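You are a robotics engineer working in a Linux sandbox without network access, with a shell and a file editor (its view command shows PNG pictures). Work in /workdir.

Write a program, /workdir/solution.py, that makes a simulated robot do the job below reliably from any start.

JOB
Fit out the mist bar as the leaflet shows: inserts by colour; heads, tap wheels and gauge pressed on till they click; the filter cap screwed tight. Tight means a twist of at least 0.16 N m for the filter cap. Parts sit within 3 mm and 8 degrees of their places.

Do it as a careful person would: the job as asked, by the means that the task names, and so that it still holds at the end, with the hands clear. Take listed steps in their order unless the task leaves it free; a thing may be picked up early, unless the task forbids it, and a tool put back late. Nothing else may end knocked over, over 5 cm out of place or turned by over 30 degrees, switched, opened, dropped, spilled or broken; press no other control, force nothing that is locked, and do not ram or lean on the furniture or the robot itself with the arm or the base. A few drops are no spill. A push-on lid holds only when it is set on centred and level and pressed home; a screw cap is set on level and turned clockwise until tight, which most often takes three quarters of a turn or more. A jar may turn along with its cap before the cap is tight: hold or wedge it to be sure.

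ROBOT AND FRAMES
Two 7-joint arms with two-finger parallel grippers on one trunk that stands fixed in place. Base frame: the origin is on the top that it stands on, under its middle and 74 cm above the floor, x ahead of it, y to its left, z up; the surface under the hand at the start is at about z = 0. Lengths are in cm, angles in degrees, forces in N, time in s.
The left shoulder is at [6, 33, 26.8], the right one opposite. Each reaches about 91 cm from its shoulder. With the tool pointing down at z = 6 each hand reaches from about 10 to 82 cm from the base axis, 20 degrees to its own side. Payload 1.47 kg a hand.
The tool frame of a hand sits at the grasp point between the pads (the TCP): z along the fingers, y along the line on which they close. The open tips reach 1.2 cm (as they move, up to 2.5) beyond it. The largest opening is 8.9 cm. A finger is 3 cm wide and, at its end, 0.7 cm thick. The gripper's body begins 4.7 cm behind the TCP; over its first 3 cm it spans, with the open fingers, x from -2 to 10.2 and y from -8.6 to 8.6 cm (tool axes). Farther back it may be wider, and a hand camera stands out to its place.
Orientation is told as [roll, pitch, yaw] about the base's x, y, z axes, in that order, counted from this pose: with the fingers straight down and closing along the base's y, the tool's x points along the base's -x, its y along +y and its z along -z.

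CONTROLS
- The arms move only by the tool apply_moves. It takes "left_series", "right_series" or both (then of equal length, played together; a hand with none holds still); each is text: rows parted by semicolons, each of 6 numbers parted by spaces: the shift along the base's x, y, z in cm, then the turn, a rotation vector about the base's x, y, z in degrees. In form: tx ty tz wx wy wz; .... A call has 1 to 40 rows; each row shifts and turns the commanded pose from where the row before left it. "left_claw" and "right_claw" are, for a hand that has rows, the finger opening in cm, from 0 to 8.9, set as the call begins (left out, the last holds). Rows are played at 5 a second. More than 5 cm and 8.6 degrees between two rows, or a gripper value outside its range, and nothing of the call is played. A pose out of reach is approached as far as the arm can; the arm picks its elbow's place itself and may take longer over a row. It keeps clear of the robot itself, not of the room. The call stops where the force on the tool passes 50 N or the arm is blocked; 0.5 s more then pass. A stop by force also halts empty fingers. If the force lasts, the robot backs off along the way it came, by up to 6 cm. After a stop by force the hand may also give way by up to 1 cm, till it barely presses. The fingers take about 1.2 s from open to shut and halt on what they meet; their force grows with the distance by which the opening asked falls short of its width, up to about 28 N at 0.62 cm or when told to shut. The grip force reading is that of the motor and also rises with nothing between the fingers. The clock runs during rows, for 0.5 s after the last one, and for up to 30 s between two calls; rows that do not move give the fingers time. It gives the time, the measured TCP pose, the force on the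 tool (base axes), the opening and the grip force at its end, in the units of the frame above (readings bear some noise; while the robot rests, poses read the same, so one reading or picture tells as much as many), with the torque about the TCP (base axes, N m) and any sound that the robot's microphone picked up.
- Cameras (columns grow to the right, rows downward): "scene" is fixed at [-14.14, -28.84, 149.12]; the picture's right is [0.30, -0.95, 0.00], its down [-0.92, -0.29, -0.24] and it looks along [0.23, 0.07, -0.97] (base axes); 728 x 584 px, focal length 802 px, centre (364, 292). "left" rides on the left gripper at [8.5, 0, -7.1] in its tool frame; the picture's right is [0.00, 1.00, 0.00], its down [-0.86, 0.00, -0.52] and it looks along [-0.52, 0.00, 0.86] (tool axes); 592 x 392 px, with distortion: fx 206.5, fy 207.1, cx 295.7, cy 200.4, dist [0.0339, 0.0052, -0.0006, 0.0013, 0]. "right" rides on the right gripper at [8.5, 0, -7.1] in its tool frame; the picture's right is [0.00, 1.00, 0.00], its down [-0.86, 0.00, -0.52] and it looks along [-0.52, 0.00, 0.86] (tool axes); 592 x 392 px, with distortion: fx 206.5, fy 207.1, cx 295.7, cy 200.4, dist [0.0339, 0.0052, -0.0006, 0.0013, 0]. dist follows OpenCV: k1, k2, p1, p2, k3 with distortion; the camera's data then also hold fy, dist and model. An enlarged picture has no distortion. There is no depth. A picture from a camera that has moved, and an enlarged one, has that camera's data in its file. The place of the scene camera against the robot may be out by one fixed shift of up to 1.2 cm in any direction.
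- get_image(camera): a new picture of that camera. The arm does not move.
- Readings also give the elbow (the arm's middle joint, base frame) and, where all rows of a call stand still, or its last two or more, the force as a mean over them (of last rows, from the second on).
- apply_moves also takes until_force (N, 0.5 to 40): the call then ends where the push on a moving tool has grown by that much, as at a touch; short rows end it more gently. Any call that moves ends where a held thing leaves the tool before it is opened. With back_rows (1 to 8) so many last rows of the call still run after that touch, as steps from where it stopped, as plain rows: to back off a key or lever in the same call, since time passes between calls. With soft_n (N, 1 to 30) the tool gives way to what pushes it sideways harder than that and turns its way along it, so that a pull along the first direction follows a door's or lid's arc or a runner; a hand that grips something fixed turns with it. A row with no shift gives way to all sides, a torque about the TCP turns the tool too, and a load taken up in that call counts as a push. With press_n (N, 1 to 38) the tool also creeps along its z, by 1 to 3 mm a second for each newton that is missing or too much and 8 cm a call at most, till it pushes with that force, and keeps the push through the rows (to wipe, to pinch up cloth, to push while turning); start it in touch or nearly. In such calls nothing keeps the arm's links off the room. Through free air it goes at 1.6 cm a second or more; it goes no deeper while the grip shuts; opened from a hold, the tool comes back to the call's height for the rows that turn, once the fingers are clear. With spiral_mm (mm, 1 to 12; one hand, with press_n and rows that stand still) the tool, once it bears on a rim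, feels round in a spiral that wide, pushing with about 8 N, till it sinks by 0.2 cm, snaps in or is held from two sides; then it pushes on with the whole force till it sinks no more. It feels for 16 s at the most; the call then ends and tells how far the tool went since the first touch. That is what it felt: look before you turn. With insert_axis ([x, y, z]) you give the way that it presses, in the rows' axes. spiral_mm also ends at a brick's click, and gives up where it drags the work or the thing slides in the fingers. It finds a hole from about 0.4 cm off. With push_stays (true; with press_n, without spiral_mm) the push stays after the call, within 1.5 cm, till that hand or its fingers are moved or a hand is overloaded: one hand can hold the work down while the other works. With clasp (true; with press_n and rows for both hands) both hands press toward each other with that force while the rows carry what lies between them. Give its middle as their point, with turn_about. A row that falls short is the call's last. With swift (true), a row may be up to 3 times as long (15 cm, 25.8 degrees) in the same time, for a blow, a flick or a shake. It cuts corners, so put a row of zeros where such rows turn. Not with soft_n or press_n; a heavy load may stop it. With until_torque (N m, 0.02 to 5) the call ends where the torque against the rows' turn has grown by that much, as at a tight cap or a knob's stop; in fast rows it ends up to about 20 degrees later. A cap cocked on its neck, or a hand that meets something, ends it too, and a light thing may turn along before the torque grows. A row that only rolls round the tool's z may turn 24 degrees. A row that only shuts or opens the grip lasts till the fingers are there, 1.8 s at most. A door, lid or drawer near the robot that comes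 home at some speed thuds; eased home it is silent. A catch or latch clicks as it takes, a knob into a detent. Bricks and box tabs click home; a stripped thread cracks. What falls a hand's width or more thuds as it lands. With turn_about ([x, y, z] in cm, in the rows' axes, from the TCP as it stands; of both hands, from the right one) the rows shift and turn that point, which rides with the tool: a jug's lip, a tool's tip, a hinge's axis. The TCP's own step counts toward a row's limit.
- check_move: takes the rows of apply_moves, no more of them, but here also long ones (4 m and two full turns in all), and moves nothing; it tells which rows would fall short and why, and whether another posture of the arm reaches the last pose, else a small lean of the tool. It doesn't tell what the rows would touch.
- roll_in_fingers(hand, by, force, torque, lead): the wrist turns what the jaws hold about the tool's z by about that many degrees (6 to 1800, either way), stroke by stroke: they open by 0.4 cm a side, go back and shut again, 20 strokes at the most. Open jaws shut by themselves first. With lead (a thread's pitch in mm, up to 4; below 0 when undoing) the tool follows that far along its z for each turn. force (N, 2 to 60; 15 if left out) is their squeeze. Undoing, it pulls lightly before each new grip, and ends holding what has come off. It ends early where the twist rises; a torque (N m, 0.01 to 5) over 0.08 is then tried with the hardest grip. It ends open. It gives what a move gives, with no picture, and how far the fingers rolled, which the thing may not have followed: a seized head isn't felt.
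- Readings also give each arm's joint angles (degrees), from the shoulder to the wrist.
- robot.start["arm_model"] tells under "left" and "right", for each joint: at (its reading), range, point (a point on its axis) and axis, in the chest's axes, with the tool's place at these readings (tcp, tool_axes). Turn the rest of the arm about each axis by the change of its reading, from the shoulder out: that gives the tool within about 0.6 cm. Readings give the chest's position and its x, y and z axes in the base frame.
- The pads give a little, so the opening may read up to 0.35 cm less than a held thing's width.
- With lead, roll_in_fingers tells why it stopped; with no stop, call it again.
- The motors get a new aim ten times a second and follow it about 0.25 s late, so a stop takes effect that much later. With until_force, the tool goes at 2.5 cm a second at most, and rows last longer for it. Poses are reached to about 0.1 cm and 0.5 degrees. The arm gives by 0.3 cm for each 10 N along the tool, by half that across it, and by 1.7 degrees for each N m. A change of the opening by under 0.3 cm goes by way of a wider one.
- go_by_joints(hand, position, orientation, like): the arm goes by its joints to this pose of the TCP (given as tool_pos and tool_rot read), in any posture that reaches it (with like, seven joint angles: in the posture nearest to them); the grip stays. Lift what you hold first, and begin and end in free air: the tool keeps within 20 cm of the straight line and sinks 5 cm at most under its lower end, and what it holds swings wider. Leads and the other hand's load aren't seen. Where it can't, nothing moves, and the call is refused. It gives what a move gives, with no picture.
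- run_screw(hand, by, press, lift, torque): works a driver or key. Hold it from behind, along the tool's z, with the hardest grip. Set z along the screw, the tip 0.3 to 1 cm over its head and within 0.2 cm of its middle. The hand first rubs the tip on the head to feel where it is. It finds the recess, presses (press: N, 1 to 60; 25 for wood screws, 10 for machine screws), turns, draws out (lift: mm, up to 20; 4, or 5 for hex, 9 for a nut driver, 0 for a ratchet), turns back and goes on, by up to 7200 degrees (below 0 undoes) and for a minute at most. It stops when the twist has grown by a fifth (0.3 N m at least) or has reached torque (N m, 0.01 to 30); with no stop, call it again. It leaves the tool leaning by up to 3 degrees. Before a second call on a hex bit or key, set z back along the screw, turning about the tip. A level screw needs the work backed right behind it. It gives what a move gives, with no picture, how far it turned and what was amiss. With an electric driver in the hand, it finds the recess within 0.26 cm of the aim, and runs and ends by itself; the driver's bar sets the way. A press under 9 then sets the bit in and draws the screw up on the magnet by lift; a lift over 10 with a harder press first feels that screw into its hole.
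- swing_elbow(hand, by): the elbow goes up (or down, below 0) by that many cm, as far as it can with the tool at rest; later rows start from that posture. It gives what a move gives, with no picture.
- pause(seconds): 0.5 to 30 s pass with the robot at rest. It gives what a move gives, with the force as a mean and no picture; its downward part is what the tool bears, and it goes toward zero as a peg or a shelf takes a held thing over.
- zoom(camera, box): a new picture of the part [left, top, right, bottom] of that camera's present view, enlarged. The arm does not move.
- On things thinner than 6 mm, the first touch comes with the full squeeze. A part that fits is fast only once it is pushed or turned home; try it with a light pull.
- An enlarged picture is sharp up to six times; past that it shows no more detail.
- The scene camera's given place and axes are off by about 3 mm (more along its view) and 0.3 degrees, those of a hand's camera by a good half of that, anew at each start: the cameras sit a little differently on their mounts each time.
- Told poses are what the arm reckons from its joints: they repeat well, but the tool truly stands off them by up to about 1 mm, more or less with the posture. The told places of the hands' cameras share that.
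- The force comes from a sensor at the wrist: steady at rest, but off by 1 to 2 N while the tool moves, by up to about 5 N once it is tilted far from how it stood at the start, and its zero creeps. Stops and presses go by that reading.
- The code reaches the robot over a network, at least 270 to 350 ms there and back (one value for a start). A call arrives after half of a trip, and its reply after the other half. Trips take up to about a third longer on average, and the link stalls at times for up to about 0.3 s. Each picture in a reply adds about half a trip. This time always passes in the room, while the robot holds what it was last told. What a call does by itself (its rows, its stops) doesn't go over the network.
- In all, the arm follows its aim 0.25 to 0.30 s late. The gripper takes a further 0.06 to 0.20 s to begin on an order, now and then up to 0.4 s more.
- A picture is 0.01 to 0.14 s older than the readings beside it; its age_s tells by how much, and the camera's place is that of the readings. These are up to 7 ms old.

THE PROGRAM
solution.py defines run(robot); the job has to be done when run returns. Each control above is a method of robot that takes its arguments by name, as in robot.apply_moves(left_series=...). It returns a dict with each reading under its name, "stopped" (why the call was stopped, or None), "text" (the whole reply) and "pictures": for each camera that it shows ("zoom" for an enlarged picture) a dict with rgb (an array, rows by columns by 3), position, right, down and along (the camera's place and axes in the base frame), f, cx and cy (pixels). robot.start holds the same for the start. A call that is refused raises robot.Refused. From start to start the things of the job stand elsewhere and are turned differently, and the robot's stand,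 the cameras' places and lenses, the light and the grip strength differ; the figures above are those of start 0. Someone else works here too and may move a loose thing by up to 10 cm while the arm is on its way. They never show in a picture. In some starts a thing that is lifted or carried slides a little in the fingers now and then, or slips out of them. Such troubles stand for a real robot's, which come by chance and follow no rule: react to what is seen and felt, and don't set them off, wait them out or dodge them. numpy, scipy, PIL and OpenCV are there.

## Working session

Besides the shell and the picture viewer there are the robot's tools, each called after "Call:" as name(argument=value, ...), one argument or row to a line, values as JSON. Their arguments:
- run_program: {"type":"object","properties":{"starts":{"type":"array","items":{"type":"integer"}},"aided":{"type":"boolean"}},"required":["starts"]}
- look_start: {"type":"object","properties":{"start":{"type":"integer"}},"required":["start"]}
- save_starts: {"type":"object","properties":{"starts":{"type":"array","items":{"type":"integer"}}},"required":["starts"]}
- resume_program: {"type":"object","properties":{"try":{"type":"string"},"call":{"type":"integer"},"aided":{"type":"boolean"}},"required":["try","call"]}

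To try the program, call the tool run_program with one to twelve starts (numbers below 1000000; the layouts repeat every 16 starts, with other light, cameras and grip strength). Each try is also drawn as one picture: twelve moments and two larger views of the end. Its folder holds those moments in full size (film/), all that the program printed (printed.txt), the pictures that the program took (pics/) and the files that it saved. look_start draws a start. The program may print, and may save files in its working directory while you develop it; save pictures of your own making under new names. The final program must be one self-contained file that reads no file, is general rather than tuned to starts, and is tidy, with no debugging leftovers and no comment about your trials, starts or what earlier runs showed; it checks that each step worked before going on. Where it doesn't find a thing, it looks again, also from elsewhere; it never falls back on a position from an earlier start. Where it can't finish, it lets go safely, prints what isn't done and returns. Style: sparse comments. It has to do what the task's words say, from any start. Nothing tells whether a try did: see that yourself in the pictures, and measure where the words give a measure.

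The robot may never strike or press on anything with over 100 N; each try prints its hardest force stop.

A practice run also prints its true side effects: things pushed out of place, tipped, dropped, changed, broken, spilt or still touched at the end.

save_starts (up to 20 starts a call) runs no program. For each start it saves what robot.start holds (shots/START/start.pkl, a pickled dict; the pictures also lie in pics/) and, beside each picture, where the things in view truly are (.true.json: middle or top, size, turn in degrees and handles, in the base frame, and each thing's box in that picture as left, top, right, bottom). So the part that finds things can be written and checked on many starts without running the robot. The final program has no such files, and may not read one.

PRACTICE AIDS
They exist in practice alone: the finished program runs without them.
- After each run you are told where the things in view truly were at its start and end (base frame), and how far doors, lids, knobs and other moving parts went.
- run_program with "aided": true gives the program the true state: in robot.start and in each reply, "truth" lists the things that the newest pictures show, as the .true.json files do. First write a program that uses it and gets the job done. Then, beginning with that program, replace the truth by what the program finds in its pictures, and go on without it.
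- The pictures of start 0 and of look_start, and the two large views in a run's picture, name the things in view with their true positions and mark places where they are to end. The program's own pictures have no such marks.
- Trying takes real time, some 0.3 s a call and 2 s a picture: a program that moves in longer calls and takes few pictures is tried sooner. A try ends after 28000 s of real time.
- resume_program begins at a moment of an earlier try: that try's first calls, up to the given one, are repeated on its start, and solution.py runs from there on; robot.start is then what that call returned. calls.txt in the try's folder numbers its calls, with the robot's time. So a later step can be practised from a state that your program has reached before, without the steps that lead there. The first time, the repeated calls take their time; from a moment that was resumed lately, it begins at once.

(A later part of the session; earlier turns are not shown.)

```bash
cd /workdir/dev && cat p7_job.py dbg.py build.sh
```

```text
# ---------------------------------------------------------------- the job

TRAVEL_FLOOR = 6.5  # above any loose part
CAP_TWIST, CAP_PITCH_MM, CAP_SEAT = 0.24, 2, 4.6


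@dataclass(eq=False)
class Slot:
    kind: str
    x: float
    y: float
    mouth: float  # height at which the part begins to go on
    seat: float = BAR_TOP

    @property
    def clicks(self):
        return self.kind in ("wheel", "head", "gauge")


def slots(bar):
    """The places in the leaflet's order."""
    row = [(k - 2) * PITCH for k in range(5)]
    return ([Slot("wheel", STEM_ROW, y, STEM_TOP) for y in row]
            + [Slot(colour, 0, y, SOCKET_TOP) for colour, y in zip(bar.colours, row)]
            + [Slot("head", 0, y, SOCKET_TOP) for y in row]
            + [Slot("gauge", *GAUGE_STEM, STEM_TOP), Slot("screen", *NECK, NECK_TOP),
               Slot("cap", *NECK, NECK_TOP, CAP_SEAT)])


class Bench:
    """What stands on the table, and how the arms move and look among it."""

    def __init__(self, robot):
        self.arms = [Arm(robot, name) for name in ("left", "right")]
        self.stands = [pillar(arm.base, r, height) for arm in self.arms for r, height in ((6.5, 1), (5, 24))]
        self.stands.append(pillar(np.array([-2.0, 0, 0]), 5, 40))
        self.bar, self.furniture, self.loose, self.filled, self.overview = None, [], [], [], []

    @property
    def fitted(self):
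        return [standing(slot.kind, self.bar.at(slot.x, slot.y, slot.seat)) for slot in self.filled]

    @property
    def fixtures(self):
        return self.stands + self.furniture + self.fitted + (self.bar.blocks() if self.bar else [])

    def obstacles(self, *without):
        return self.fixtures + [part for part in self.loose if part not in without]

    def nearest_arm(self, point):
        return min(self.arms, key=lambda arm: flat(point, arm.base))

    def route(self, arm, start, goal, gap, held):
        """Waypoints over everything on the way, as low as that allows; None where there is no way."""
        obstacles = self.obstacles()
        for height, radius in itertools.product((11, 13.5, 16, 20, 26, 34), (0, 40, 27)):
            ends = [np.r_[p[:2], max(p[2], height), p[3:]] for p in (start, goal)]
            turns = [np.r_[(arm.base + radius * heading(arm.azimuth(p)))[:2], p[2:4], 0] for p in ends if radius]
            stops = ends[:1] + turns + ends[1:]
            steps = [ends[0]]
            for stop in stops[1:]:
                steps += arm.path(steps[-1], stop, 3, 12)
            if (all(arm.clearance(p, gap, [], held, TRAVEL_FLOOR) > 0.8 for p in ends)
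                    and all(map(arm.within_reach, steps[4:-1]))
                    and all(arm.clearance(p, gap, obstacles, held, TRAVEL_FLOOR) > 0.8 for p in steps[2:-1])):
                stops = [start] + stops + [goal]
                return [b for a, b in zip(stops, stops[1:]) if np.abs(a - b).max() > 0.01] or [goal]
        return None

    def move(self, arm, goal, gap=None):
        stops = self.route(arm, arm.pose, goal, max(arm.gap, gap or 0), arm.held)
        if stops is None:
            raise Stuck(f"the {arm.name} arm has no clear way")
        arm.go(*stops, gap=gap)

    def park(self, arm):
        if not arm.parked:
            self.move(arm, np.r_[arm.base + [24, 21 * arm.side, 32], 135 * arm.side, 0])
            arm.parked = True
            if arm.tangled:
                arm.untangle()

    def travel(self, arm, goal, gap=None):
        """Moves one arm, with the other out of its way."""
        for other in self.arms:
            if other is not arm:
                self.park(other)
        arm.parked = False
        self.move(arm, goal, gap)

    def look(self, arm, point, yaw, tilt=0, distance=22, zoom=2.2):
        """A picture of the point from the free viewpoint that is nearest to the one asked for."""
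        options = itertools.product(range(-180, 180, 15), {tilt, 0, 20, -15, -25}, (0, 5, 12))
        obstacles = self.obstacles()
        for turn, lean, farther in sorted(options, key=lambda o: abs(o[0]) + 2 * abs(o[1] - tilt) + 6 * o[2]):
            pose = arm.viewpoint(point, yaw + turn, lean, distance + farther)
            if (arm.within_reach(pose) and arm.clearance(pose, arm.gap, obstacles, floor=TRAVEL_FLOOR) > 1.2
                    and self.route(arm, arm.pose, pose, arm.gap, None)):
                self.travel(arm, pose)
                view = arm.picture(point, zoom)
                view.fixtures = self.fixtures
                return view
        raise Stuck("there is no free viewpoint")

    def survey(self):
        """Finds everything on the table, and calibrates both hand cameras on the bar."""
        for arm in self.arms:
            arm.play(arm.rows([np.r_[arm.position[:2], 36, arm.pose[3:]]], 4, 8))
        for x in (35, 46, 26):
            views = {arm: [self.look(arm, np.array([x, arm.side * y, 0]), 90 * arm.side, 7, 46, 1.8)
                           for y in (59, 42, 25, 8)] for arm in self.arms}
            self.overview = sum(views.values(), [])
            self.bar = find_bar(self.overview)
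            if self.bar:
                break
        else:
            raise Stuck("the bar was not found")
        self.furniture = find_leaflet(self.overview, self.bar) + find_cloth(self.overview)
        for arm in reversed(self.arms):
            views[arm] += [self.look(arm, self.bar.at(-1, 0, BAR_TOP), self.bar.yaw + arm.side * yaw, tilt, distance, 1.8)
                           for yaw, tilt, distance in ((90, -25, 17), (180, 0, 24), (270, -25, 17))]
            for view in views[arm]:
                view.fix = arm.fix
            self.bar, _ = fit_bar(self.bar, views[arm], 1.0, 0.6, fix=arm.fix)
        for view in self.overview:
            view.fixtures = self.fixtures
        self.loose = find_parts(self.overview, SHAPES)

    def update(self, view):
        """Brings the list of loose parts in line with a new picture; returns the parts that it shows."""
        found = find_parts([view], SHAPES)
        self.loose = [part for part in self.loose
                      if view.masked[view.pixels(view.project(part.centre))] or not -1 < match(part, [view], 0.45).score < 0.1]
        for part in found:
            if part.score > 0.45 and not any(flat(part.centre, known.centre) < 1.5 for known in self.loose):
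                self.loose.append(part)
        return found

    def search(self, kind, last):
        """Looks over the table, from where the part was last, until one more of its kind shows."""
        known = [part for part in self.loose if part.kind == kind]
        grid = [np.array([x, y, 0.0]) for x in (14, 34, 54) for y in self.bar.origin[1] + np.arange(-54, 60, 16)]
        for point in [last * [1, 1, 0]] + sorted(grid, key=lambda point: flat(point, last)):
            arm = self.nearest_arm(point)
            with suppress(Stuck):
                self.update(self.look(arm, point, 90 * arm.side, 7, 32, 1.8))
            if any(part.kind == kind and part not in known for part in self.loose):
                return

    def examine(self, arm, part, yaw, thorough):
        """Measures a loose part from close by, and from two sides unless it plainly stands."""
        views = [self.look(arm, part.centre, yaw)]
        found = [p for p in self.update(views[0]) if p.kind == part.kind and flat(p.centre, part.centre) < 1.5]
        self.loose = [p for p in self.loose if p is not part and p not in found]
        if not found:
            raise Lost(part.kind, part.centre)
        solid = locate(found[0], views)
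        self.loose.append(solid)
        if thorough or solid.lean > 8 or solid.score < 0.6:
            views += [self.look(arm, solid.centre, bearing(solid.axis) + side, -30, 24, 3) for side in (0, 180)]
            solid = locate(solid, views)
        if solid.shape.bore:
            low, high = (hollowness(solid, views, height) for height in (0, solid.shape.height))
            if (0.2 if high is None else high) > (0.2 if low is None else low):
                solid = fit_solid(solid.flipped(), views, [0.2, 0.2, 0.2, 5, 5, 5], 0.2)
        self.loose[-1] = resting(solid, views[0])
        return self.loose[-1], views


class Job(Bench):
    def __init__(self, robot):
        super().__init__(robot)
        self.failed = []

    def fitting_yaw(self, arm):
        return self.bar.yaw + 90 * arm.side

    def serves(self, arm, slot):
        return arm.within_reach(np.r_[self.bar.at(slot.x, slot.y, 13), self.fitting_yaw(arm), 0])

    def direct(self, grasp, slot):
        return grasp.final_tilt == 0 and not grasp.lying and self.serves(grasp.arm, slot)

    def ranked_grasps(self, part, slot):
        def merit(grasp):
            arm = grasp.arm
            fitting = np.r_[self.bar.at(slot.x, slot.y), self.fitting_yaw(arm), 0]
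            tried = sum(flat(grasp.pose, other.pose) < 3 and grasp.unlike(other) < 25 for other in self.failed)
            return (grasp.merit + 1.5 * self.direct(grasp, slot) - 1.5 * tried
                    - 0.002 * abs(arm.twist(grasp.pose) - arm.twist(fitting)))

        return sorted(grasps(part, self.arms, self.obstacles(part)), key=merit, reverse=True)

    def choose_grasp(self, part, slot):
        for grasp in self.ranked_grasps(part, slot)[:12]:
            arm = grasp.arm
            stops = self.route(arm, arm.pose, grasp.pose, grasp.gap, None)
            routine = grasp.pose[4] == 0 and 21 < flat(grasp.pose, arm.base) < 66
            if stops and (routine or arm.reaches(*stops)):
                return grasp
        raise Stuck(f"there is no way to grip the {part.kind} part")

    def handy(self, part, slot):
        """Whether a part that rests so is easy to take further."""
        return any(grasp.room > 0.6 and (self.direct(grasp, slot) if part.lean < 10 else not grasp.lying)
                   for grasp in grasps(part, self.arms, self.obstacles()))

    def resting_place(self, arm, tilt, slot):
        """The pose that sets the held part on a level, free spot from where it can go on to the slot."""
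        start, held, obstacles = arm.pose, arm.held, self.obstacles()
        points = np.array([(x, y, 0.0) for x in np.arange(16, 50, 1.5) for y in np.arange(-56, 56, 1.5)])
        free = np.min([thing.distance(points + UP * 0.5) for thing in obstacles], axis=0) - held.shape.radius
        served = [np.abs(np.linalg.norm(points - a.base, axis=1) - 41) < 19 for a in self.arms if self.serves(a, slot)]
        keep = np.any(served, axis=0) & (free > 3)
        cost = (np.linalg.norm(points[keep, :2] - start[:2], axis=1) / 30 - np.minimum(free[keep], 6) / 3
                + 8 * np.maximum(roughness(self.overview, points[keep]), 0.2))
        gap = 2 * held.shape.radius + 1.4
        for point in points[keep][np.argsort(cost)[:200]]:
            for twist in sorted(range(30, 360, 30), key=lambda twist: abs(twist - arm.twist(start))):
                pose = pose_for(held, point, arm.azimuth(point) + twist, tilt)
                if (arm.within_reach(pose) and arm.clearance(pose, gap, obstacles) > 1.0
                        and self.handy(held.moved(attitude(*pose[3:]), pose[:3]), slot)):
                    stops = self.route(arm, start, pose, gap, held)
                    if stops and (abs(tilt) < 10 or arm.reaches(*stops)):
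                        return pose
        raise Stuck("there is no free spot to set a part down")

    def pick(self, part, slot, views):
        """Hovers over the part, checks its place once more, and grips it; returns the grasp."""
        grasp = self.choose_grasp(part, slot)
        arm, hover = grasp.arm, max(grasp.pose[2], part.centre[2] + part.depth + 4)
        self.failed.append(grasp)
        self.travel(arm, np.r_[grasp.pose[:2], hover, grasp.pose[3:]], grasp.gap)
        view = arm.picture(part.centre, 2.2)
        self.loose.remove(part)
        part = resting(locate(part, views + [view]), view)
        if part.score < 0.3:
            raise Lost(part.kind, part.centre)
        self.loose.append(part)
        options = [g for g in grasps(part, [arm], self.obstacles(part)) if g.unlike(grasp) < 15]
        if not options:
            raise Stuck(f"the {part.kind} part does not rest as it seemed to")
        grasp = min(options, key=grasp.unlike)
        if abs(arm.gap - grasp.gap) > 0.3:
            arm.grip(grasp.gap)
        if arm.feel(np.r_[grasp.pose[:2], hover - 0.3, grasp.pose[3:]], grasp.pose, force=4):
            if arm.position[2] - grasp.pose[2] > 0.65:
                raise Stuck("the fingers met something on the way down")
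            arm.play([np.r_[0, 0, 0.08, 0, 0, 0]])
        arm.grip(0)
        self.loose.remove(part)
        arm.held = Solid(part.kind, (part.centre - arm.position) @ arm.rotation * [1, 0, 1], grasp.held.axis)
        if not arm.holding():
            arm.held = None
            arm.grip(grasp.gap)
            raise Lost(part.kind, part.centre)
        self.failed.pop()
        return grasp

    def measure_held(self, arm, view):
        if not arm.holding():
            raise Stuck(f"the {arm.held.kind} part left the fingers")
        axes = arm.rotation
        arm.held = in_fingers(arm.carried(), view, axes).moved(axes.T, -arm.position @ axes)

    def release(self, arm, extra):
        load = max(arm.reading("ft_force")[2], 0)
        arm.held = None
        arm.play([np.r_[0, 0, GIVE * load, 0, 0, 0]] + [np.zeros(6)] * 4, arm.gap + extra)

    def set_down(self, arm, tilt, slot):
        pose = self.resting_place(arm, tilt, slot)
        self.travel(arm, pose + [0, 0, LEVELS[1] + 1.2, 0, 0])
        point = arm.carried().centre * [1, 1, 0]
        self.measure_held(arm, arm.picture(arm.carried().centre, 2.5))
        tilt = float(np.clip(level_tilt(arm.held, pose[4]), LOWEST_TILT - 3, HIGHEST_TILT + 3))
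        pose = pose_for(arm.held, point, pose[3], tilt)
        arm.feel(pose + [0, 0, LEVELS[1] + 0.7, 0, 0], pose - [0, 0, 0.4, 0, 0], force=2.5, stride=0.2)
        self.loose.append(arm.carried())
        self.loose[-1].score = 1.0
        self.release(arm, 1.4)

    def align(self, arm, slot, height):
        """Measures the held part and the bar in one picture; returns the pose with its foot on the slot at z = 0."""
        yaw = self.fitting_yaw(arm)
        self.travel(arm, pose_for(arm.held, self.bar.at(slot.x, slot.y, height), yaw, level_tilt(arm.held, 0)))
        view = arm.picture(arm.carried().at(0), 1.9)
        bar, share = fit_bar(self.bar, [view], 1.0, 0.5, self.fitted + [arm.carried()], view.fix)
        if share < 0.4:
            bar, view.fix = self.bar, arm.fix
        self.measure_held(arm, view)
        tilt = level_tilt(arm.held, 0)
        if abs(tilt) > (3 if slot.kind == "cap" else 12):
            raise Stuck(f"the {slot.kind} part has turned in the fingers")
        return pose_for(arm.held, bar.at(slot.x, slot.y), yaw, tilt)

    def enter(self, arm, slot):
        """Brings the held part past the slot's mouth; returns the pose with its foot at z = 0."""
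        top = max([slot.mouth] + [s.seat + SHAPES[s.kind].height for s in self.filled if (s.x, s.y) == (slot.x, slot.y)])
        depth = 0.15 if slot.kind == "cap" else 0.55
        for aside in (0, 0.15, -0.15, 0.3, -0.3):
            pose = self.align(arm, slot, top + 2)
            pose[:3] += aside * heading(pose[3])
            arm.play(arm.rows([pose + [0, 0, top + 0.6, 0, 0]], 1, 3, rest=1))
            arm.feel(pose + [0, 0, slot.mouth - depth - 0.3, 0, 0], force=7 if slot.clicks else 3.5, stride=0.3)
            if not arm.holding():
                raise Stuck(f"the {slot.kind} part left the fingers")
            if arm.position[2] - pose[2] < slot.mouth - depth:
                return np.r_[arm.position[:2], pose[2:]]
        raise Stuck(f"the {slot.kind} part does not go on")

    def press(self, arm, slot, force):
        """Presses on the part's top with the closed fingertips; returns how far it stands above its seat."""
        pose = np.r_[arm.position[:2], slot.seat + SHAPES[slot.kind].height + tip_reach(0), arm.pose[3], 0]
        arm.go(pose + [0, 0, 2.2, 0, 0])
        arm.grip(0)
        arm.feel(pose - [0, 0, 0.9, 0, 0], force=force, stride=0.25)
        return arm.position[2] - pose[2]

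    def screw(self, arm, slot):
        """Rolls the cap on until the twist is reached; true if it is then down on its seat."""
        grip = np.r_[arm.position[:2], CAP_SEAT + 1.2 + tip_reach(arm.gap), arm.pose[3], 0]
        arm.held = None
        for _ in range(4):
            arm.call("roll_in_fingers", hand=arm.name, by=1440, force=30, torque=CAP_TWIST, lead=CAP_PITCH_MM)
            if "torque asked" in arm.state["text"]:
                return abs(self.press(arm, slot, 4)) < 0.25
            arm.grip(7)
            arm.feel(np.r_[grip[:3], arm.pose[3], 0], force=5)
        return False

    def fit(self, arm, slot):
        arm.heard.clear()
        pose = self.enter(arm, slot)
        if slot.kind == "cap":
            return self.screw(arm, slot)
        deeper, force = (0.75, 17) if slot.clicks else (0.3, 3.5)
        arm.feel(pose + [0, 0, slot.seat - deeper, 0, 0], force=force, stride=0.25)
        self.release(arm, 0.9)
        if slot.clicks and arm.heard_click():
            return True
        rise = self.press(arm, slot, 26 if slot.clicks else 3)
        if abs(rise) > 0.4:
            raise Lost(slot.kind, arm.position)
        return not slot.clicks or arm.heard_click() or rise < 0.1

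    def attempt(self, slot):
        """Takes a part one step toward the slot; returns whether it is home, or None while it is still loose."""
        target = self.bar.at(slot.x, slot.y)
        parts = sorted((p for p in self.loose if p.kind == slot.kind),
                       key=lambda p: 0.02 * flat(p.centre, target) + 2 * (p.lean > 8) + 4 * (p.score < 0.45))
        if not parts:
            raise Lost(slot.kind, target)
        plans = ((part, self.ranked_grasps(part, slot)) for part in parts)
        part, options = next((plan for plan in plans if plan[1]), (parts[0], []))
        arm = options[0].arm if options else self.nearest_arm(part.centre)
        thorough = any(flat(grasp.pose, part.centre) < 3 for grasp in self.failed)
        part, views = self.examine(arm, part, options[0].pose[3] if options else 90 * arm.side, thorough)
        grasp = self.pick(part, slot, views)
        if self.direct(grasp, slot):
            return self.fit(grasp.arm, slot)
        return self.set_down(grasp.arm, grasp.final_tilt, slot)

    def empty_hands(self, slot):
        for arm in self.arms:
            if arm.holding():
                self.set_down(arm, level_tilt(arm.held, arm.pose[4]), slot)
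            elif arm.held:
                kind, arm.held = arm.held.kind, None
                raise Lost(kind, arm.position)
            if arm.tangled:
                self.park(arm)

    def fill(self, slot):
        for _ in range(12):
            try:
                self.empty_hands(slot)
                home = self.attempt(slot)
                if home is not None:
                    self.filled.append(slot)
                    return home
            except Lost as lost:
                print(lost)
                self.search(lost.kind, lost.place)
            except Stuck as trouble:
                print(trouble)
        return False


def run(robot):
    job = Job(robot)
    job.survey()
    for slot in slots(job.bar):
        if not job.fill(slot):
            print(f"Not done: {slot}")
    for arm in job.arms:
        job.park(arm)


import builtins, traceback, time as _t
_log = open('log.txt', 'w')
def _f(v):
    if isinstance(v, Solid): return f"<{v.kind} {_f(v.centre)} l{v.lean:.1f} h{bearing(v.axis):.0f} s{v.score:.2f}>"
    if isinstance(v, Bar): return f"<bar {_f(v.origin[:2])} {v.yaw:.2f}>"
    if isinstance(v, Grasp): return f"<{v.arm.name} {_f(v.pose)} gap{v.gap:.1f} fin{v.final_tilt} room{v.room:.2f} held{_f(v.held.centre)}>"
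    if isinstance(v, Slot): return f"<{v.kind} y{v.y:.1f}>"
    if isinstance(v, Arm): return v.name[0].upper()
    if isinstance(v, (View, Job)): return ''
    if isinstance(v, (np.ndarray, list, tuple)): return '[' + ' '.join(_f(x) for x in v) + ']'
    if isinstance(v, (float, np.floating)): return f"{v:.2f}"
    return str(v)
def _w(*a): builtins.print(*a, file=_log, flush=True)
def print(*a): _w('!!', *a); builtins.print(*a)
def _trace(owner, name, after=None):
    f = getattr(owner, name) if owner else globals()[name]
    def g(*a, **k):
        r = f(*a, **k)
        _w(name, *(after(r, *a) if after else [_f(x) for x in a] + ['->', _f(r)]))
        return r
    setattr(owner, name, g) if owner else globals().__setitem__(name, g)
_n = [0]; _call = Arm.call; _pic = Arm.picture; _reach = Arm.reaches
def _c(s, control, **k):
    r = _call(s, control, **k); _n[0] += 1; st = s.state
    ex = [l[:110] for l in st['text'].split('\n') if l and not l.startswith(('left_', 'right_', 'left j', 'right j', 'chest', 'clock'))]
    _w(f"  #{_n[0]} {st['clock']} {_f(s)} {_f(s.pose)} F{st[s.name+'_ft_force']} g{s.gap:.2f} j{[round(j) for j in st[s.name+'_joint angles'][:5]]}", {a: b for a, b in k.items() if 'series' not in a and a != 'swift'} or '', ex or '')
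    return r
def _p(s, *a):
    _n[0] += 1; _w(f"  #{_n[0]} pic"); return _pic(s, *a)
def _r(s, *a):
    _n[0] += 1; r = _reach(s, *a); _w(f"  #{_n[0]} check {r}"); return r
Arm.call = _c; Arm.picture = _p; Arm.reaches = _r
_trace(Job, 'survey', lambda r, j: [_f(j.bar), _f(j.loose), _f([a.fix * [1, 1, 1, 57, 57, 57] for a in j.arms])])
for _k in ('examine', 'pick', 'resting_place', 'fit', 'press', 'search'): _trace(Job, _k)
for _k in ('resting', 'in_fingers'): _trace(None, _k)
_trace(Job, 'measure_held', lambda r, j, a, v: [_f(a.held), f'tilt {level_tilt(a.held, 0):.1f}'])
_trace(None, 'fit_bar', lambda r, *a: [_f(r), _f(a[1][0].fix * [1, 1, 1, 57, 57, 57])])
_trace(None, 'hollowness', lambda r, *a: [_f(r)])
_run = run
def run(robot):
    try: _run(robot)
    except Exception: _w(traceback.format_exc()); raise
cd /workdir/dev; cat p[1-8]_*.py > ../solution.py; [ "$1" = final ] || cat dbg.py >> ../solution.py; cd /tmp; python3 -c "exec(open('/workdir/solution.py').read())"
```

```bash
cd /workdir/dev && cat mock.py mockall.sh lib.py lg.sh show.py ent.py truth.py; ls; ls ../runs ../shots
```

```text
import sys,pickle,os,time,copy
os.chdir('/tmp'); exec(open('/workdir/solution.py').read())
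k=int(sys.argv[1]); SLIP=float(sys.argv[2]) if len(sys.argv)>2 else 0; rng=np.random.default_rng(int(sys.argv[3]) if len(sys.argv)>3 else 0)
_log=open(f'/tmp/mock{k}.txt','w')
Wd=pickle.load(open(f'/workdir/dev/worlds/{k}.pkl','rb')); BAR=Bar(*Wd['bar']); W=[Solid(*p,1.0) for p in Wd['parts']]; DONE=[]
class Mock:
    class Refused(Exception): pass
    def __init__(s):
        s.start=pickle.load(open(f'/workdir/shots/{k}/start.pkl','rb')); s.st={a:b for a,b in s.start.items() if a!='pictures'}; s.pics=0
        s.A={n:Arm(s,n) for n in ('left','right')}; s.held={n:None for n in s.A}
        for n,a in s.A.items(): a.state=s.st
        s.wound={n:a.pose[3] for n,a in s.A.items()}
    def put(s,n,p,R):
        a=s.A[n]; s.st[n+'_tool_pos']=list(p); s.st[n+'_tool_rot']=list(Rotation.from_matrix(R@TOOL_DOWN).as_euler('xyz',degrees=True))
        s.wound[n]+=turned(bearing(R[:,1])-90-s.wound[n]); tw=s.wound[n]-a.azimuth(p)
        if not 0<tw<360: print('TWIST',tw)
        s.st[n+'_joint angles']=[0]*6+[(tw-180)*a.side]
        if s.held[n]:
            w,h=s.held[n]; c=h.moved(R,p); w.centre,w.axis=c.centre,c.axis
    def drop(s,n,far=0):
        w,_=s.held[n]; s.held[n]=None
        on=BAR.blocks()[1].distance(w.centre*[1,1,0])<0
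        if on and not far: DONE.append(w); return
        if far:
            while True:
                c=w.centre+rng.normal(0,far,3); far+=.3
                if all(b.distance(c*[1,1,0])>3 for b in BAR.blocks()+find_leaflet()+find_cloth()) and all(flat(c,q.centre)>4 for q in W if q is not w): break
            w.centre=c; w.axis=[UP,heading(rng.uniform(0,360)),-UP if w.kind in ('wheel','cap','gauge') else UP][rng.integers(3)]
        w.axis=UP*np.sign(w.axis[2]) if abs(w.axis[2])>.7 else heading(bearing(w.axis)); w.centre[2]=w.depth
        if w.kind in INSERTS+('screen',) and w.axis[2]<0: w.axis=-w.axis
    def apply_moves(s,**o):
        n='left' if 'left_series' in o else 'right'; a=s.A[n]; rows=np.array([r.split() for r in o[n+'_series'].split(';')],float); text=''; stop=None
        f=3 if o.get('swift') else 1
        assert len(rows)<=40 and np.linalg.norm(rows[:,:3],axis=1).max()<=5*f and all(np.linalg.norm(r[3:])<=(8.6*f if r[:5].any() else 24*f) for r in rows),rows
        if n+'_claw' in o:
            g=o[n+'_claw']
            if s.held[n] and g>a.gap: s.drop(n)
            elif g<a.gap and not s.held[n]:
                for w in W:
                    if w.distance(a.position+a.rotation[:,2]*1.8)<1.0 and g<2*w.shape.radius<a.gap: s.held[n]=(w,w.moved(a.rotation.T,-a.position@a.rotation)); g=2*w.shape.radius-.1; DONE[:]=[d for d in DONE if d is not w]; break
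            s.st[n+'_finger_gap']=g
        for r in rows:
            s.st['clock']+=max(.2,np.linalg.norm(r[:3])/2.5 if 'until_force' in o else 0)
            s.put(n,a.position+r[:3],spin(np.radians(r[3:]))@a.rotation)
            if s.held[n]:
                w=s.held[n][0]; on=BAR.blocks()[1].distance(w.centre*[1,1,0])<0; fl=(5.3 if w.kind=='cap' else 3) if on else 0
                if r[2]<-.01 and w.centre[2]-w.depth<fl:
                    s.put(n,a.position+UP*(fl-w.centre[2]+w.depth),a.rotation); stop='touch'; text='heard: snap'*int(on and w.kind in ('wheel','head','gauge')); break
                if o.get('swift') and rng.random()<SLIP: print('SLIP',w.kind); s.drop(n,2); s.st[n+'_finger_gap']=0; stop='left the tool'; break
            elif 'until_force' in o and a.gap<.3 and r[2]<0:
                tops=[w.centre[2]+w.depth for w in DONE if flat(w.centre,a.position)<1]
                if tops and a.position[2]-2.44<max(tops): s.put(n,a.position+UP*(max(tops)+2.44-a.position[2]),a.rotation); stop='touch'; break
            if o.get('swift'):
                c=a.clearance(a.pose,a.gap,[w for w in W if not s.held[n] or w is not s.held[n][0]]+BAR.blocks()+find_leaflet()+find_cloth())
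                if c<-.15: print('NEAR',n,a.pose.round(1),round(c,2))
        s.st['clock']=round(s.st['clock']+.9,1)
        return dict(copy.deepcopy(s.st),stopped=stop,text=text)
    def roll_in_fingers(s,hand,**o):
        a=s.A[hand]
        if s.held[hand]: s.put(hand,a.position-UP*.7,a.rotation); s.drop(hand)
        s.st[hand+'_finger_gap']=7.2; s.st['clock']+=30
        return dict(copy.deepcopy(s.st),stopped=None,text='stopped: the twist at the wrist rose to the torque asked for')
    def check_move(s,**o): return dict(text='')
    def zoom(s,camera,box):
        a=s.A[camera]; ax=a.mount_axes@a.rotation.T; z=592/(box[2]-box[0]); s.pics+=1; s.st['clock']+=.5
        return dict(pictures=dict(zoom=dict(rgb=np.zeros((392,592,3),'u1'),f=a.lens.f[0]*z,cx=(a.lens.c[0]-box[0])*z,cy=(a.lens.c[1]-box[1])*z,position=a.position+a.rotation@a.mount,right=ax[0],down=ax[1],along=ax[2])))
def cp(w,score=.9): return Solid(w.kind,w.centre.copy(),w.axis.copy(),score)
def sees(v,w): return v.inside(v.project(w.centre),10)
find_bar=lambda v:BAR; fit_bar=lambda *a,**k:(BAR,1.0)
_L=[Block(c) for c in Wd['leaf']]; _C=[Block(c) for c in Wd['cloth']]
find_leaflet=lambda *a:_L; find_cloth=lambda *a:_C
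def find_parts(views,kinds,*a): return [cp(w) for w in W if w.kind in kinds and w not in DONE and w.centre[2]<4 and any(sees(v,w) for v in views)]
def match(s,views,span): return cp(s,-1 if not sees(views[0],s) else float(any(w.kind==s.kind and flat(w.centre,s.centre)<1 for w in W)))
def fit_solid(s,views,*a,**k):
    w=min((w for w in W if w.kind==s.kind),key=lambda w:np.linalg.norm(w.centre-s.centre))
    return cp(w) if np.linalg.norm(w.centre-s.centre)<1.2 else cp(s,0.1)
hollowness=lambda s,v,h:None if h==0 else 0; roughness=lambda v,p:np.zeros(len(p))
if os.path.exists('/workdir/dev/mock_extra.py'): exec(open('/workdir/dev/mock_extra.py').read())
t0=time.time(); m=Mock(); run(m)
print(f'layout {k}: fitted {len(DONE)} calls {_n[0]} pics {m.pics} clock {m.st["clock"]:.0f} cpu {time.time()-t0:.0f}')
cd /workdir/dev; ls worlds | sed 's/.pkl//' | sort -n | xargs -P2 -I{} sh -c "python3 mock.py {} $1 $2 2>&1 | uniq | tail -${N:-6} > /tmp/mock_out{}.txt"; for k in $(ls worlds | sed 's/.pkl//' | sort -n); do cat /tmp/mock_out$k.txt; done
import glob,json,os
exec(''.join(open(f).read() for f in sorted(glob.glob('/workdir/dev/p[1-8]_*.py'))))
from util import load
from mont import mont
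from truth import truth
def views(run,fix=None): return [View(load(f),fix) for f in sorted(glob.glob(f'/workdir/runs/{run}/pics/*zoom.png'))]
import re
def picfile(run,n):
    ns=[int(m[1]) for l in open(f'/workdir/runs/{run}/log.txt') for m in [re.match(r'\s+#(\d+) pic',l)] if m]
    return sorted(glob.glob(f'/workdir/runs/{run}/pics/*zoom.png'),key=lambda f:int(os.path.basename(f).split('_')[0]))[ns.index(n)]
def fixes(run):
    l=[l for l in open(f'/workdir/runs/{run}/log.txt') if l.startswith('survey')][0]
    return [np.array(x.split(),float)/[1,1,1,57,57,57] for x in re.search(r'\[\[(.*?)\] \[(.*?)\]\]\s*$',l).groups()]
def pic(run,n,side=None):
    f=picfile(run,n)
    if side is None:
        side=0
        for l in open(f'/workdir/runs/{run}/log.txt'):
            m=re.match(r'\s+#(\d+) [\d.]+ ([LR]) ',l)
            if m and int(m[1])<n: side='LR'.index(m[2])
    return View(load(f),fixes(run)[side])
def draw(view,solids,up=1):
    im=cv2.resize(view.rgb[...,::-1].clip(0,255).astype('u1'),None,fx=up,fy=up,interpolation=cv2.INTER_CUBIC)
    for s,c in zip(solids,[(0,0,255),(0,255,0),(255,0,255),(255,255,0)]*9):
        for u,v in (view.project(s.edges(view.eye)[0] if isinstance(s,Solid) else s.edges()[0])+.5)*up: cv2.circle(im,(int(u),int(v)),1,c,-1) if up>1 else cv2.circle(im,(int(u),int(v)),0,c,-1)
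    return im
# lg.sh RUN from to  (call numbers)
awk -v a=$2 -v b=$3 '{if ($1 ~ /^#[0-9]+$/) n=substr($1,2)+0; if (n>=a && n<=b) print}' /workdir/runs/$1/log.txt | sed -E 's/\[.stopped in row ([0-9]+).*force on the tool changed.*/STOP\1/; s/ j\[[^]]*\]//; s/  \[\[.*\]\] ->/ ->/; s/\{.until_force.: ([0-9.]+)\}/uf\1/; s/\{.(left|right)_claw.: ([0-9]+\.?[0-9]?)[0-9]*\}/claw\2/' | cut -c1-${W:-200}
from lib import *
import sys
mont([picfile(sys.argv[1],int(n)) for n in sys.argv[2:]],3 if len(sys.argv)>4 else 2,520,344)
import re,sys,numpy as np
for run in sys.argv[1:]:
    L=open(f'/workdir/runs/{run}/log.txt').read().split('\n'); cur=[]; out=[]
    def rd(l):
        m=re.search(r'([LR]) \[(.*?)\] F\[(.*?)\]',l); p=np.array(m[2].split(),float); F=np.array(m[3].split(','),float); a=np.radians(p[3])
        return m[1],p,np.array([-np.cos(a)*F[0]-np.sin(a)*F[1],-np.sin(a)*F[0]+np.cos(a)*F[1],F[2]])
    for i,l in enumerate(L):
        if l.startswith('fit_bar') and i+5<len(L) and L[i+2].startswith('measure_held') and 'until_force' in L[i+4]:
            h=re.search(r'<(\w+) \[(.*?)\].* s([\d.]+)> tilt (.*)',L[i+2]); held=np.array(h[2].split(),float)
            s,p,F=rd(L[i+4]); H={'wheel':.86,'head':2.7,'gauge':1.35,'screen':2.1,'cap':1.6}.get(h[1],1.5)
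            t=f"{L[i-1].split()[0]}:{p[2]-held[2]-H:.2f}"
            if 'until_force' in L[i+5] or 'torque' in L[i+5]:
                s,p,F=rd(L[i+5]); out.append(f"{s} {h[1]} x{held[0]:.2f} y{held[1]:.2f} s{h[3]} t{h[4]} "+' '.join(cur+[t])+f" seat {p[2]-held[2]-H:.2f} F{F.round(0)[:2]}"); cur=[]
            else: cur.append(t)
    print(run); print('\n'.join(out))
import json,glob,numpy as np,sys
def truth(k):
    out=[]
    for f in sorted(glob.glob(f'/workdir/shots/{k}/pics/*.true.json'))+sorted(glob.glob(f'/workdir/runs/*_start{k}/pics/000*.true.json')):
        for t in json.load(open(f))['things']:
            if not any(t['name']==o['name'] and np.linalg.norm(np.subtract(t['centre'],o['centre']))<1 for o in out): out.append(t)
    return out
if __name__=='__main__':
    for k in map(int,sys.argv[1:]):
        print(k,'; '.join(f"{t['name'].replace('flow insert','').replace('tap ','').replace('mist ','').replace('filter ','')} {t['centre']} "+(f"y{t['yaw']} t{t['tilt']}" if t['tilt'] or 'bar' in t['name'] else '') for t in sorted(truth(k),key=lambda t:t['name'])))
base.py
build.sh
dbg.py
dims.py
e1.py
e2.py
e3.py
e4.py
e5.py
e6.py
e7.py
e8.py
ent.py
ids.py
ih.py
lg.sh
lib.py
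mkworld.py
mock.py
mockall.sh
mont.py
p1_head.py
p2_shapes.py
p3_view.py
p4_scene.py
p5_arm.py
p6_grasp.py
p7_job.py
show.py
t_col.py
t_det.py
t_dims.py
t_ex.py
t_g.py
t_ih.py
t_job.py
t_leaf.py
t_loc.py
t_ov.py
t_plan.py
truth.py
util.py
worlds
../runs:
002_start1
003_start1
004_start1
005_start1
005_start10
006_start0
006_start1
006_start12
006_start14
006_start4
006_start6
006_start7
006_start8
007_start1
007_start14
007_start2
007_start4
008_start2
009_start2
010_start0
010_start1
010_start2
010_start3
010_start4
010_start5
010_start6
010_start7
011_start1
011_start2
011_start4
011_start5
012_start1
012_start2
012_start4
013_start0
013_start1
013_start2
013_start3
013_start4
013_start6
014_start2

../shots:
0
1
10
11
12
13
14
15
2
3
4
5
6
7
8
9
```

View /workdir/start0/pics/000_scene.png

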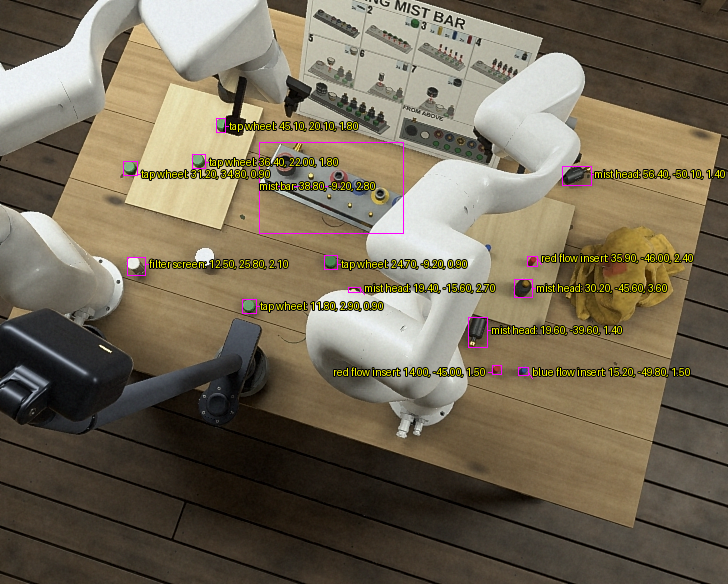

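```bash
cd /workdir/dev && grep -n '!!' ../runs/013_start*/log.txt | cut -c1-170; cat e8.py | head -50; sed -n 1,200p ../runs/014_start2/printed.txt | cut -c1-220 | head -60
```

```text
../runs/013_start0/log.txt:231:!! a yellow part is not where it should be
../runs/013_start0/log.txt:604:!! the cap part does not rest as it seemed to
../runs/013_start1/log.txt:304:!! the right arm fell short of its pose
../runs/013_start1/log.txt:324:!! the right arm fell short of its pose
../runs/013_start1/log.txt:344:!! the right arm fell short of its pose
../runs/013_start1/log.txt:364:!! the right arm fell short of its pose
../runs/013_start1/log.txt:384:!! the right arm fell short of its pose
../runs/013_start1/log.txt:404:!! the right arm fell short of its pose
../runs/013_start1/log.txt:424:!! the right arm fell short of its pose
../runs/013_start1/log.txt:444:!! the right arm fell short of its pose
../runs/013_start1/log.txt:464:!! the right arm fell short of its pose
../runs/013_start1/log.txt:484:!! the right arm fell short of its pose
../runs/013_start1/log.txt:504:!! the right arm fell short of its pose
../runs/013_start1/log.txt:505:!! Not done: Slot(kind='blue', x=0, y=4.4, mouth=4.5, seat=3.0)
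../runs/013_start1/log.txt:729:!! the screen part does not go on
../runs/013_start2/log.txt:67:!! a wheel part is not where it should be
../runs/013_start2/log.txt:118:!! the wheel part does not go on
../runs/013_start2/log.txt:282:!! the red part has turned in the fingers
../runs/013_start2/log.txt:306:!! the red part has turned in the fingers
../runs/013_start2/log.txt:330:!! the red part has turned in the fingers
../runs/013_start2/log.txt:637:!! a screen part is not where it should be
../runs/013_start3/log.txt:107:!! the wheel part does not go on
../runs/013_start3/log.txt:153:!! a wheel part is not where it should be
../runs/013_start3/log.txt:328:!! a yellow part is not where it should be
../runs/013_start4/log.txt:160:!! a wheel part is not where it should be
../runs/013_start4/log.txt:453:!! the right arm fell short of its pose
../runs/013_start6/log.txt:47:!! a wheel part is not where it should be
../runs/013_start6/log.txt:149:!! the wheel part does not go on
../runs/013_start6/log.txt:283:!! a red part is not where it should be
../runs/013_start6/log.txt:406:!! a red part is not where it should be
../runs/013_start6/log.txt:428:!! the fingers met something on the way down
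../runs/013_start6/log.txt:445:!! a red part is not where it should be
../runs/013_start6/log.txt:465:!! a red part is not where it should be
../runs/013_start6/log.txt:485:!! a red part is not where it should be
../runs/013_start6/log.txt:505:!! a red part is not where it should be
../runs/013_start6/log.txt:525:!! a red part is not where it should be
../runs/013_start6/log.txt:546:!! a red part is not where it should be
../runs/013_start6/log.txt:564:!! the fingers met something on the way down
../runs/013_start6/log.txt:579:!! the fingers met something on the way down
../runs/013_start6/log.txt:595:!! the fingers met something on the way down
../runs/013_start6/log.txt:612:!! a red part is not where it should be
../runs/013_start6/log.txt:616:!! Not done: Slot(kind='red', x=0, y=8.8, mouth=4.5, seat=3.0)

def run(robot):
    arm = Arm(robot, "left") if False else None
    class A(Arm):
        def __init__(s, robot, name):
            s.robot, s.name, s.state = robot, name, robot.start
            s.side = 1 if name == "left" else -1
            s.base = np.array([6, 33.0 * s.side, 0]); s.heard = []; s.held = None
    arm = A(robot, "left")
    def show(t): print(t, arm.pose.round(2), arm.reading("tool_rot"), arm.reading("ft_force"), arm.reading("moment"), arm.gap, arm.heard, [l[:150] for l in arm.state["text"].split("\n") if l and not l.startswith(("left", "right", "chest", "clock"))])
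    show("start")
    for dx, dy in ((0, 0), (-0.1, 0), (0.1, 0), (-0.2, 0), (0.2, 0), (0, 0.08), (0, -0.08)):
        p = np.array([39.82 + dx, -5.966 + dy, 0, 89.5, 0])
        arm.play(arm.rows([p + [0, 0, 7.5, 0, 0]], 1, 3, rest=2))
        show("  above")
        arm.feel(p + [0, 0, 6.35, 0, 0], force=7, stride=0.15)
        show(f"{dx} {dy}")
    p = np.array([39.82, -5.966, 0, 89.5, 0])
    arm.play(arm.rows([p + [0, 0, 7.2, 0, 0]], 1, 3, rest=2))
    for f in (4, 7, 10, 13):
        arm.play([np.zeros(6)] * 10, press_n=f)
        show(f"press {f}")
        if arm.position[2] < 6.3: break
    else:
        arm.play([np.zeros(6)] * 5, press_n=12, spiral_mm=3); show("spiral")
    arm = A(robot, "right")
    for g in ([17.76, -28.19, 17.13, 240.23, -15], [18.61, -26.6, 9, 240.15, -14.9], [19.02, -19.86, 9, 255, -15], [18.94, -19.96, 9, 255, 0], [30, -54, 32, 225, 0]):
        arm.play(arm.rows([g], 7, 18, rest=1), swift=True)
        print(arm.pose.round(1), arm.reading("joint angles"), arm.reading("elbow"))
    for _ in range(2):
        arm.call("swing_elbow", hand="right", by=30)
        print(arm.pose.round(1), arm.reading("joint angles"), arm.reading("elbow"), arm.state["clock"]); show("swing")
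start [39.83 -6.03  7.72 89.3   0.2 ] [ 0.   0.2 89.3] [ 0.   0.2 -0.3] [-0.05 -0.01  0.02] 2.38 [] []
  above [39.8  -5.94  7.49 89.3   0.2 ] [ 0.1  0.2 89.3] [ 0.1 -0.1  0.1] [0.   0.02 0.  ] 2.38 [] []
0 0 [39.82 -5.98  6.33 89.8  -0.3 ] [ 0.2 -0.3 89.8] [-0.1 -0.8 -0.2] [-0.02  0.01  0.01] 2.38 [] []
  above [39.79 -5.96  7.5  89.3   0.3 ] [ 0.   0.3 89.3] [ 0.   0.  -0.4] [-0.01 -0.01  0.01] 2.38 [] []
-0.1 0 [39.76 -5.98  6.52 89.8  -0.1 ] [-0.1 -0.1 89.8] [ 1.7 -2.   0.7] [-0.06 -0.08  0.  ] 2.38 [] []
  above [39.81 -5.9   7.41 89.3  -0.1 ] [-0.1 -0.1 89.3] [-0.4 -0.3 -0.1] [ 0.03 -0.05  0.  ] 2.38 [] []
0.1 0 [39.85 -6.03  6.4  89.8  -0.2 ] [ 0.2 -0.2 89.8] [-2.3 -0.4  0.6] [-0.08  0.08  0.02] 2.38 [] []
  above [39.71 -5.93  7.43 89.4   0.3 ] [ 0.   0.3 89.4] [ 0.  -0.2 -0.2] [0.01 0.01 0.  ] 2.38 [] []
-0.2 0 [39.7  -6.    6.41 89.5   0.1 ] [-0.3  0.1 89.5] [ 2.1 -1.8  0.3] [-0.04 -0.07  0.01] 2.38 [] []
  above [39.9  -5.89  7.4  89.5  -0.2 ] [ 0.4 -0.2 89.5] [ 0.   0.1 -0.1] [-0.02  0.    0.01] 2.38 [] []
0.2 0 [39.94 -6.    6.83 89.5  -0.4 ] [ 0.  -0.4 89.5] [-0.7  0.   0.8] [0.01 0.   0.  ] 2.38 [] ["stopped in row 8 (left hand): the force on the tool changed by as much as was asked; the commanded pose now lies on the r
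  above [39.84 -5.84  7.53 89.4   0.2 ] [-0.3  0.2 89.4] [0.1 0.  0. ] [-0.02  0.01  0.  ] 2.38 [] []
0 0.08 [39.83 -5.96  6.34 89.4   0.4 ] [ 0.2  0.4 89.4] [ 0.4 -0.1 -0.2] [-0.07  0.09  0.01] 2.38 [] []
  above [39.77 -5.98  7.43 89.4  -0.2 ] [-0.1 -0.2 89.4] [-0.3 -0.1 -0.2] [-0.01 -0.04  0.  ] 2.38 [] []
0 -0.08 [39.86 -6.04  6.76 89.5  -0.2 ] [-0.1 -0.2 89.5] [-0.7  0.3  0.9] [-0.01 -0.01  0.  ] 2.38 [] ["stopped in row 9 (left hand): the force on the tool changed by as much as was asked; the commanded pose now lies on 
press 4 [39.77 -6.01  6.04 89.5  -0.2 ] [ 0.1 -0.2 89.5] [-1.   0.8  2.9] [-0.04  0.11  0.04] 2.38 ['heard: snap'] ['heard: snap']
[ 17.7 -28.2  17.  240.3 -15. ] [ 20.4 -66.9  13.  170.    3.   88.5 -36.3] [-17.82 -40.6   42.99]
[ 18.6 -26.6   9.1 240.  -15.1] [ 22.4 -52.5  18.1 178.1   8.1  66.9 -32.3] [-13.33 -39.19  48.6 ]
[ 19.  -19.8   9.  255.1 -15. ] [ 30.3 -37.9  25.2 170.7  10.1  58.6 -32.6] [ -7.4  -38.29  52.8 ]
[ 1.89e+01 -2.00e+01  9.00e+00  2.55e+02  2.00e-01] [ 86.7 -78.7 -56.4 177.9 -56.2  79.7  10. ] [  8.7  -61.4   35.43]
[ 3.000e+01 -5.400e+01  3.200e+01  2.248e+02 -1.000e-01] [ 62.  -82.1 -43.  123.4 -52.7 122.  -24.9] [ -4.2  -59.79  34.6 ]
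[ 30.  -54.   32.  224.9  -0.3] [-19.2 -32.9 -16.3 130.3  -9.1  81.7 -76.5] [ -5.5  -30.59  54.11] 159.4
swing [ 30.02 -53.99  32.   224.9   -0.3 ] [-1.000e-01 -3.000e-01 -1.351e+02] [-0.3  0.6  0.4] [-0.08 -0.05  0.  ] 8.89 [] []
[ 30.  -54.   32.  224.9  -0.3] [-19.  -33.  -16.4 130.3  -9.2  81.7 -76.4] [ -5.6 -30.6  54.1] 160.6
swing [ 30.01 -54.01  32.05 224.9   -0.3 ] [   0.    -0.3 -135.1] [-0.2  0.6  0.4] [-0.08 -0.04  0.  ] 8.89 [] []
```

```bash
cd /workdir/dev && python3 truth.py 5 7 8 9 10 11 12 13 14 15; ls worlds; cat mkworld.py
```

```text
5 blue  [30.1, -35.4, 2.4] ; blue  [25.9, -55.7, 1.5] ; cap [55.7, 14.0, 1.6] ; screen [30.0, -16.0, 2.1] ; bar [42.2, -8.9, 2.8] y-85.0 t0; head [16.8, -36.6, 2.7] ; head [39.3, -51.3, 3.6] ; head [24.5, -48.6, 3.6] ; head [54.5, -42.3, 2.7] ; head [46.2, -32.0, 3.6] ; red  [19.8, -48.2, 1.5] ; red  [30.4, -43.2, 2.4] ; wheel [33.1, 41.8, 0.9] ; wheel [23.7, -4.4, 0.9] ; wheel [28.9, 6.1, 0.9] ; yellow  [16.7, -31.9, 1.5] 
7 blue  [31.7, -25.6, 2.4] ; blue  [18.0, -34.0, 1.5] ; screen [53.4, 30.5, 2.1] ; bar [43.1, 4.7, 2.8] y-94.0 t0; head [20.6, 0.5, 2.7] ; head [44.2, -20.3, 3.6] ; head [41.6, -32.7, 3.6] ; head [29.4, -12.6, 2.7] ; head [15.8, -26.6, 2.7] ; red  [25.9, -31.0, 2.4] ; red  [30.6, -30.9, 2.4] ; wheel [18.4, 18.4, 0.9] ; wheel [13.3, 41.0, 0.9] ; wheel [27.4, 17.8, 0.9] ; wheel [21.8, 45.4, 1.3] y13.0 t26; yellow  [11.6, -15.3, 1.5] 
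8 blue  [32.1, -9.4, 1.5] ; blue  [26.5, -45.3, 1.5] ; screen [21.0, 7.1, 2.1] ; bar [41.8, 0.5, 2.8] y-89.0 t0; head [30.3, -37.8, 3.6] ; head [22.7, -1.1, 2.7] ; head [27.6, -7.1, 2.7] ; head [19.8, -23.5, 2.7] ; head [12.7, -25.4, 2.7] ; red  [14.8, -34.8, 1.5] ; red  [32.0, -30.8, 2.4] ; wheel [38.2, 48.6, 0.9] ; wheel [47.0, 41.2, 1.8] ; wheel [17.8, 42.7, 0.9] ; wheel [38.7, 37.5, 1.8] ; yellow  [25.5, -28.8, 2.4] 
9 blue  [36.6, -27.5, 2.4] ; blue  [22.8, -38.3, 2.4] ; screen [34.2, 34.7, 3.0] ; bar [41.4, 0.8, 2.8] y-95.0 t0; head [26.3, -13.1, 2.7] ; head [18.2, -5.4, 2.7] ; head [35.7, -21.4, 3.6] ; head [24.4, -24.7, 3.6] ; red  [8.3, -22.1, 1.5] ; red  [27.4, -31.6, 2.4] ; wheel [31.3, 48.5, 0.9] ; wheel [28.4, -4.4, 0.9] ; wheel [39.1, 33.8, 1.8] ; wheel [40.4, 28.5, 1.8] ; wheel [20.7, 17.7, 0.9] ; yellow  [22.9, -29.9, 2.4] 
10 blue  [26.9, -27.6, 2.4] ; blue  [23.8, -49.5, 1.5] ; screen [5.2, 19.0, 2.1] ; bar [36.4, -3.9, 2.8] y-89.0 t0; head [19.9, -5.6, 2.7] ; head [48.7, -45.9, 2.7] ; head [52.6, -34.6, 2.7] ; head [21.2, -31.6, 3.6] ; head [17.2, -19.2, 2.7] ; red  [24.8, -40.6, 2.4] ; red  [26.5, -36.5, 2.4] ; wheel [26.9, 10.8, 0.9] ; wheel [19.0, 4.3, 0.9] ; wheel [38.3, 36.4, 1.8] ; wheel [46.8, 23.5, 0.9] ; yellow  [26.3, -21.4, 1.5] 
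11 blue  [34.4, -10.6, 1.5] ; screen [29.7, 2.2, 2.1] ; bar [40.0, 10.0, 2.8] y-90.0 t0; head [26.3, -6.8, 2.7] ; head [23.1, -14.3, 3.6] ; head [53.0, -28.2, 1.4] y88.0 t90; head [21.3, 3.2, 2.7] ; head [26.3, -26.5, 3.6] ; red  [21.1, -19.2, 0.6] y84.0 t90; red  [28.1, -18.6, 2.4] ; wheel [17.6, 31.4, 0.9] ; wheel [28.0, 23.4, 0.9] ; wheel [18.2, 37.4, 0.9] ; wheel [37.1, 31.2, 1.3] y-31.0 t29; wheel [48.7, 19.1, 0.9] ; yellow  [15.1, -9.3, 1.5] 
12 blue  [33.2, -13.3, 2.4] ; blue  [27.4, -25.5, 2.4] ; screen [65.6, 28.6, 2.1] ; bar [39.3, 9.5, 2.8] y-86.0 t0; head [60.0, -22.8, 2.7] ; head [48.0, -19.2, 3.6] ; head [13.5, -23.2, 2.7] ; head [24.0, 3.7, 2.7] ; head [15.4, -13.6, 2.7] ; red  [33.1, -21.5, 2.4] ; wheel [28.0, 22.4, 0.9] ; wheel [18.4, 32.4, 0.9] ; wheel [26.9, 54.4, 0.9] ; wheel [31.9, 37.6, 1.8] ; wheel [26.8, 40.3, 1.8] ; yellow  [22.3, -10.5, 1.5] 
13 blue  [37.3, -13.1, 2.4] ; blue  [29.2, -30.5, 2.4] ; screen [31.3, 26.2, 2.1] ; bar [42.3, 10.4, 2.8] y-95.0 t0; head [54.5, -24.5, 1.4] y-95.0 t90; head [28.6, 1.8, 2.7] ; head [8.9, -14.0, 2.7] ; head [22.5, 0.0, 2.7] ; head [25.0, -11.7, 3.6] ; red  [30.5, -20.2, 2.4] ; red  [35.3, -20.1, 2.4] ; wheel [51.9, 38.3, 1.2] y87.0 t90; wheel [16.8, 19.8, 0.9] ; wheel [17.7, 35.3, 0.9] ; wheel [29.0, 37.5, 1.8] ; yellow  [32.3, -10.0, 1.5] 
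14 blue  [25.6, -14.6, 1.5] ; blue  [18.7, -35.5, 1.5] ; screen [27.1, -10.2, 2.1] ; bar [42.0, -4.7, 2.8] y-86.0 t0; head [30.7, -27.4, 3.6] ; head [53.1, -40.6, 1.4] y89.0 t90; head [16.3, -40.5, 2.7] ; head [12.6, -48.4, 2.7] ; head [54.3, -36.3, 1.4] y93.0 t90; red  [29.1, -37.4, 2.4] ; red  [33.1, -36.5, 2.4] ; wheel [16.3, 30.7, 0.9] ; wheel [26.8, 22.8, 1.8] ; wheel [57.8, 21.6, 0.9] ; wheel [32.0, -2.3, 0.9] ; wheel [36.7, 22.9, 1.8] 
15 blue  [28.9, -34.2, 2.4] ; blue  [16.1, -50.5, 1.5] ; screen [25.0, -7.6, 2.1] ; bar [38.1, -11.1, 2.8] y-84.0 t0; head [23.0, -26.9, 2.7] ; head [38.0, -36.4, 3.6] ; head [35.4, -41.9, 3.6] ; head [47.7, -51.0, 3.6] ; head [54.1, -45.8, 1.4] y-89.0 t90; red  [27.1, -43.9, 2.4] ; red  [31.2, -46.6, 2.4] ; wheel [25.0, 6.1, 0.9] ; wheel [33.0, 37.7, 0.9] ; wheel [45.9, 30.2, 1.8] ; wheel [21.4, -0.2, 0.9] ; yellow  [23.5, -32.9, 2.4] 
0.pkl
1.pkl
2.pkl
3.pkl
4.pkl
5.pkl
6.pkl
7.pkl
from t_job import *
for run in sys.argv[1:]:
    k=int(run.split('start')[1])%16; A,V,bar,F=scene(run); P=find_parts(V,SHAPES)
    W=sum([[resting(p,next(v for v in V if v.inside(v.project(p.centre),20))) for p in P if p.kind==kd][:n] for kd,n in KIT.items()],[])
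    pickle.dump(dict(bar=(bar.origin,bar.yaw,bar.colours),leaf=[b.corners for b in find_leaflet(V,bar)],cloth=[b.corners for b in find_cloth(V)],parts=[(p.kind,p.centre,p.axis) for p in W]),open(f'worlds/{k}.pkl','wb'))
```

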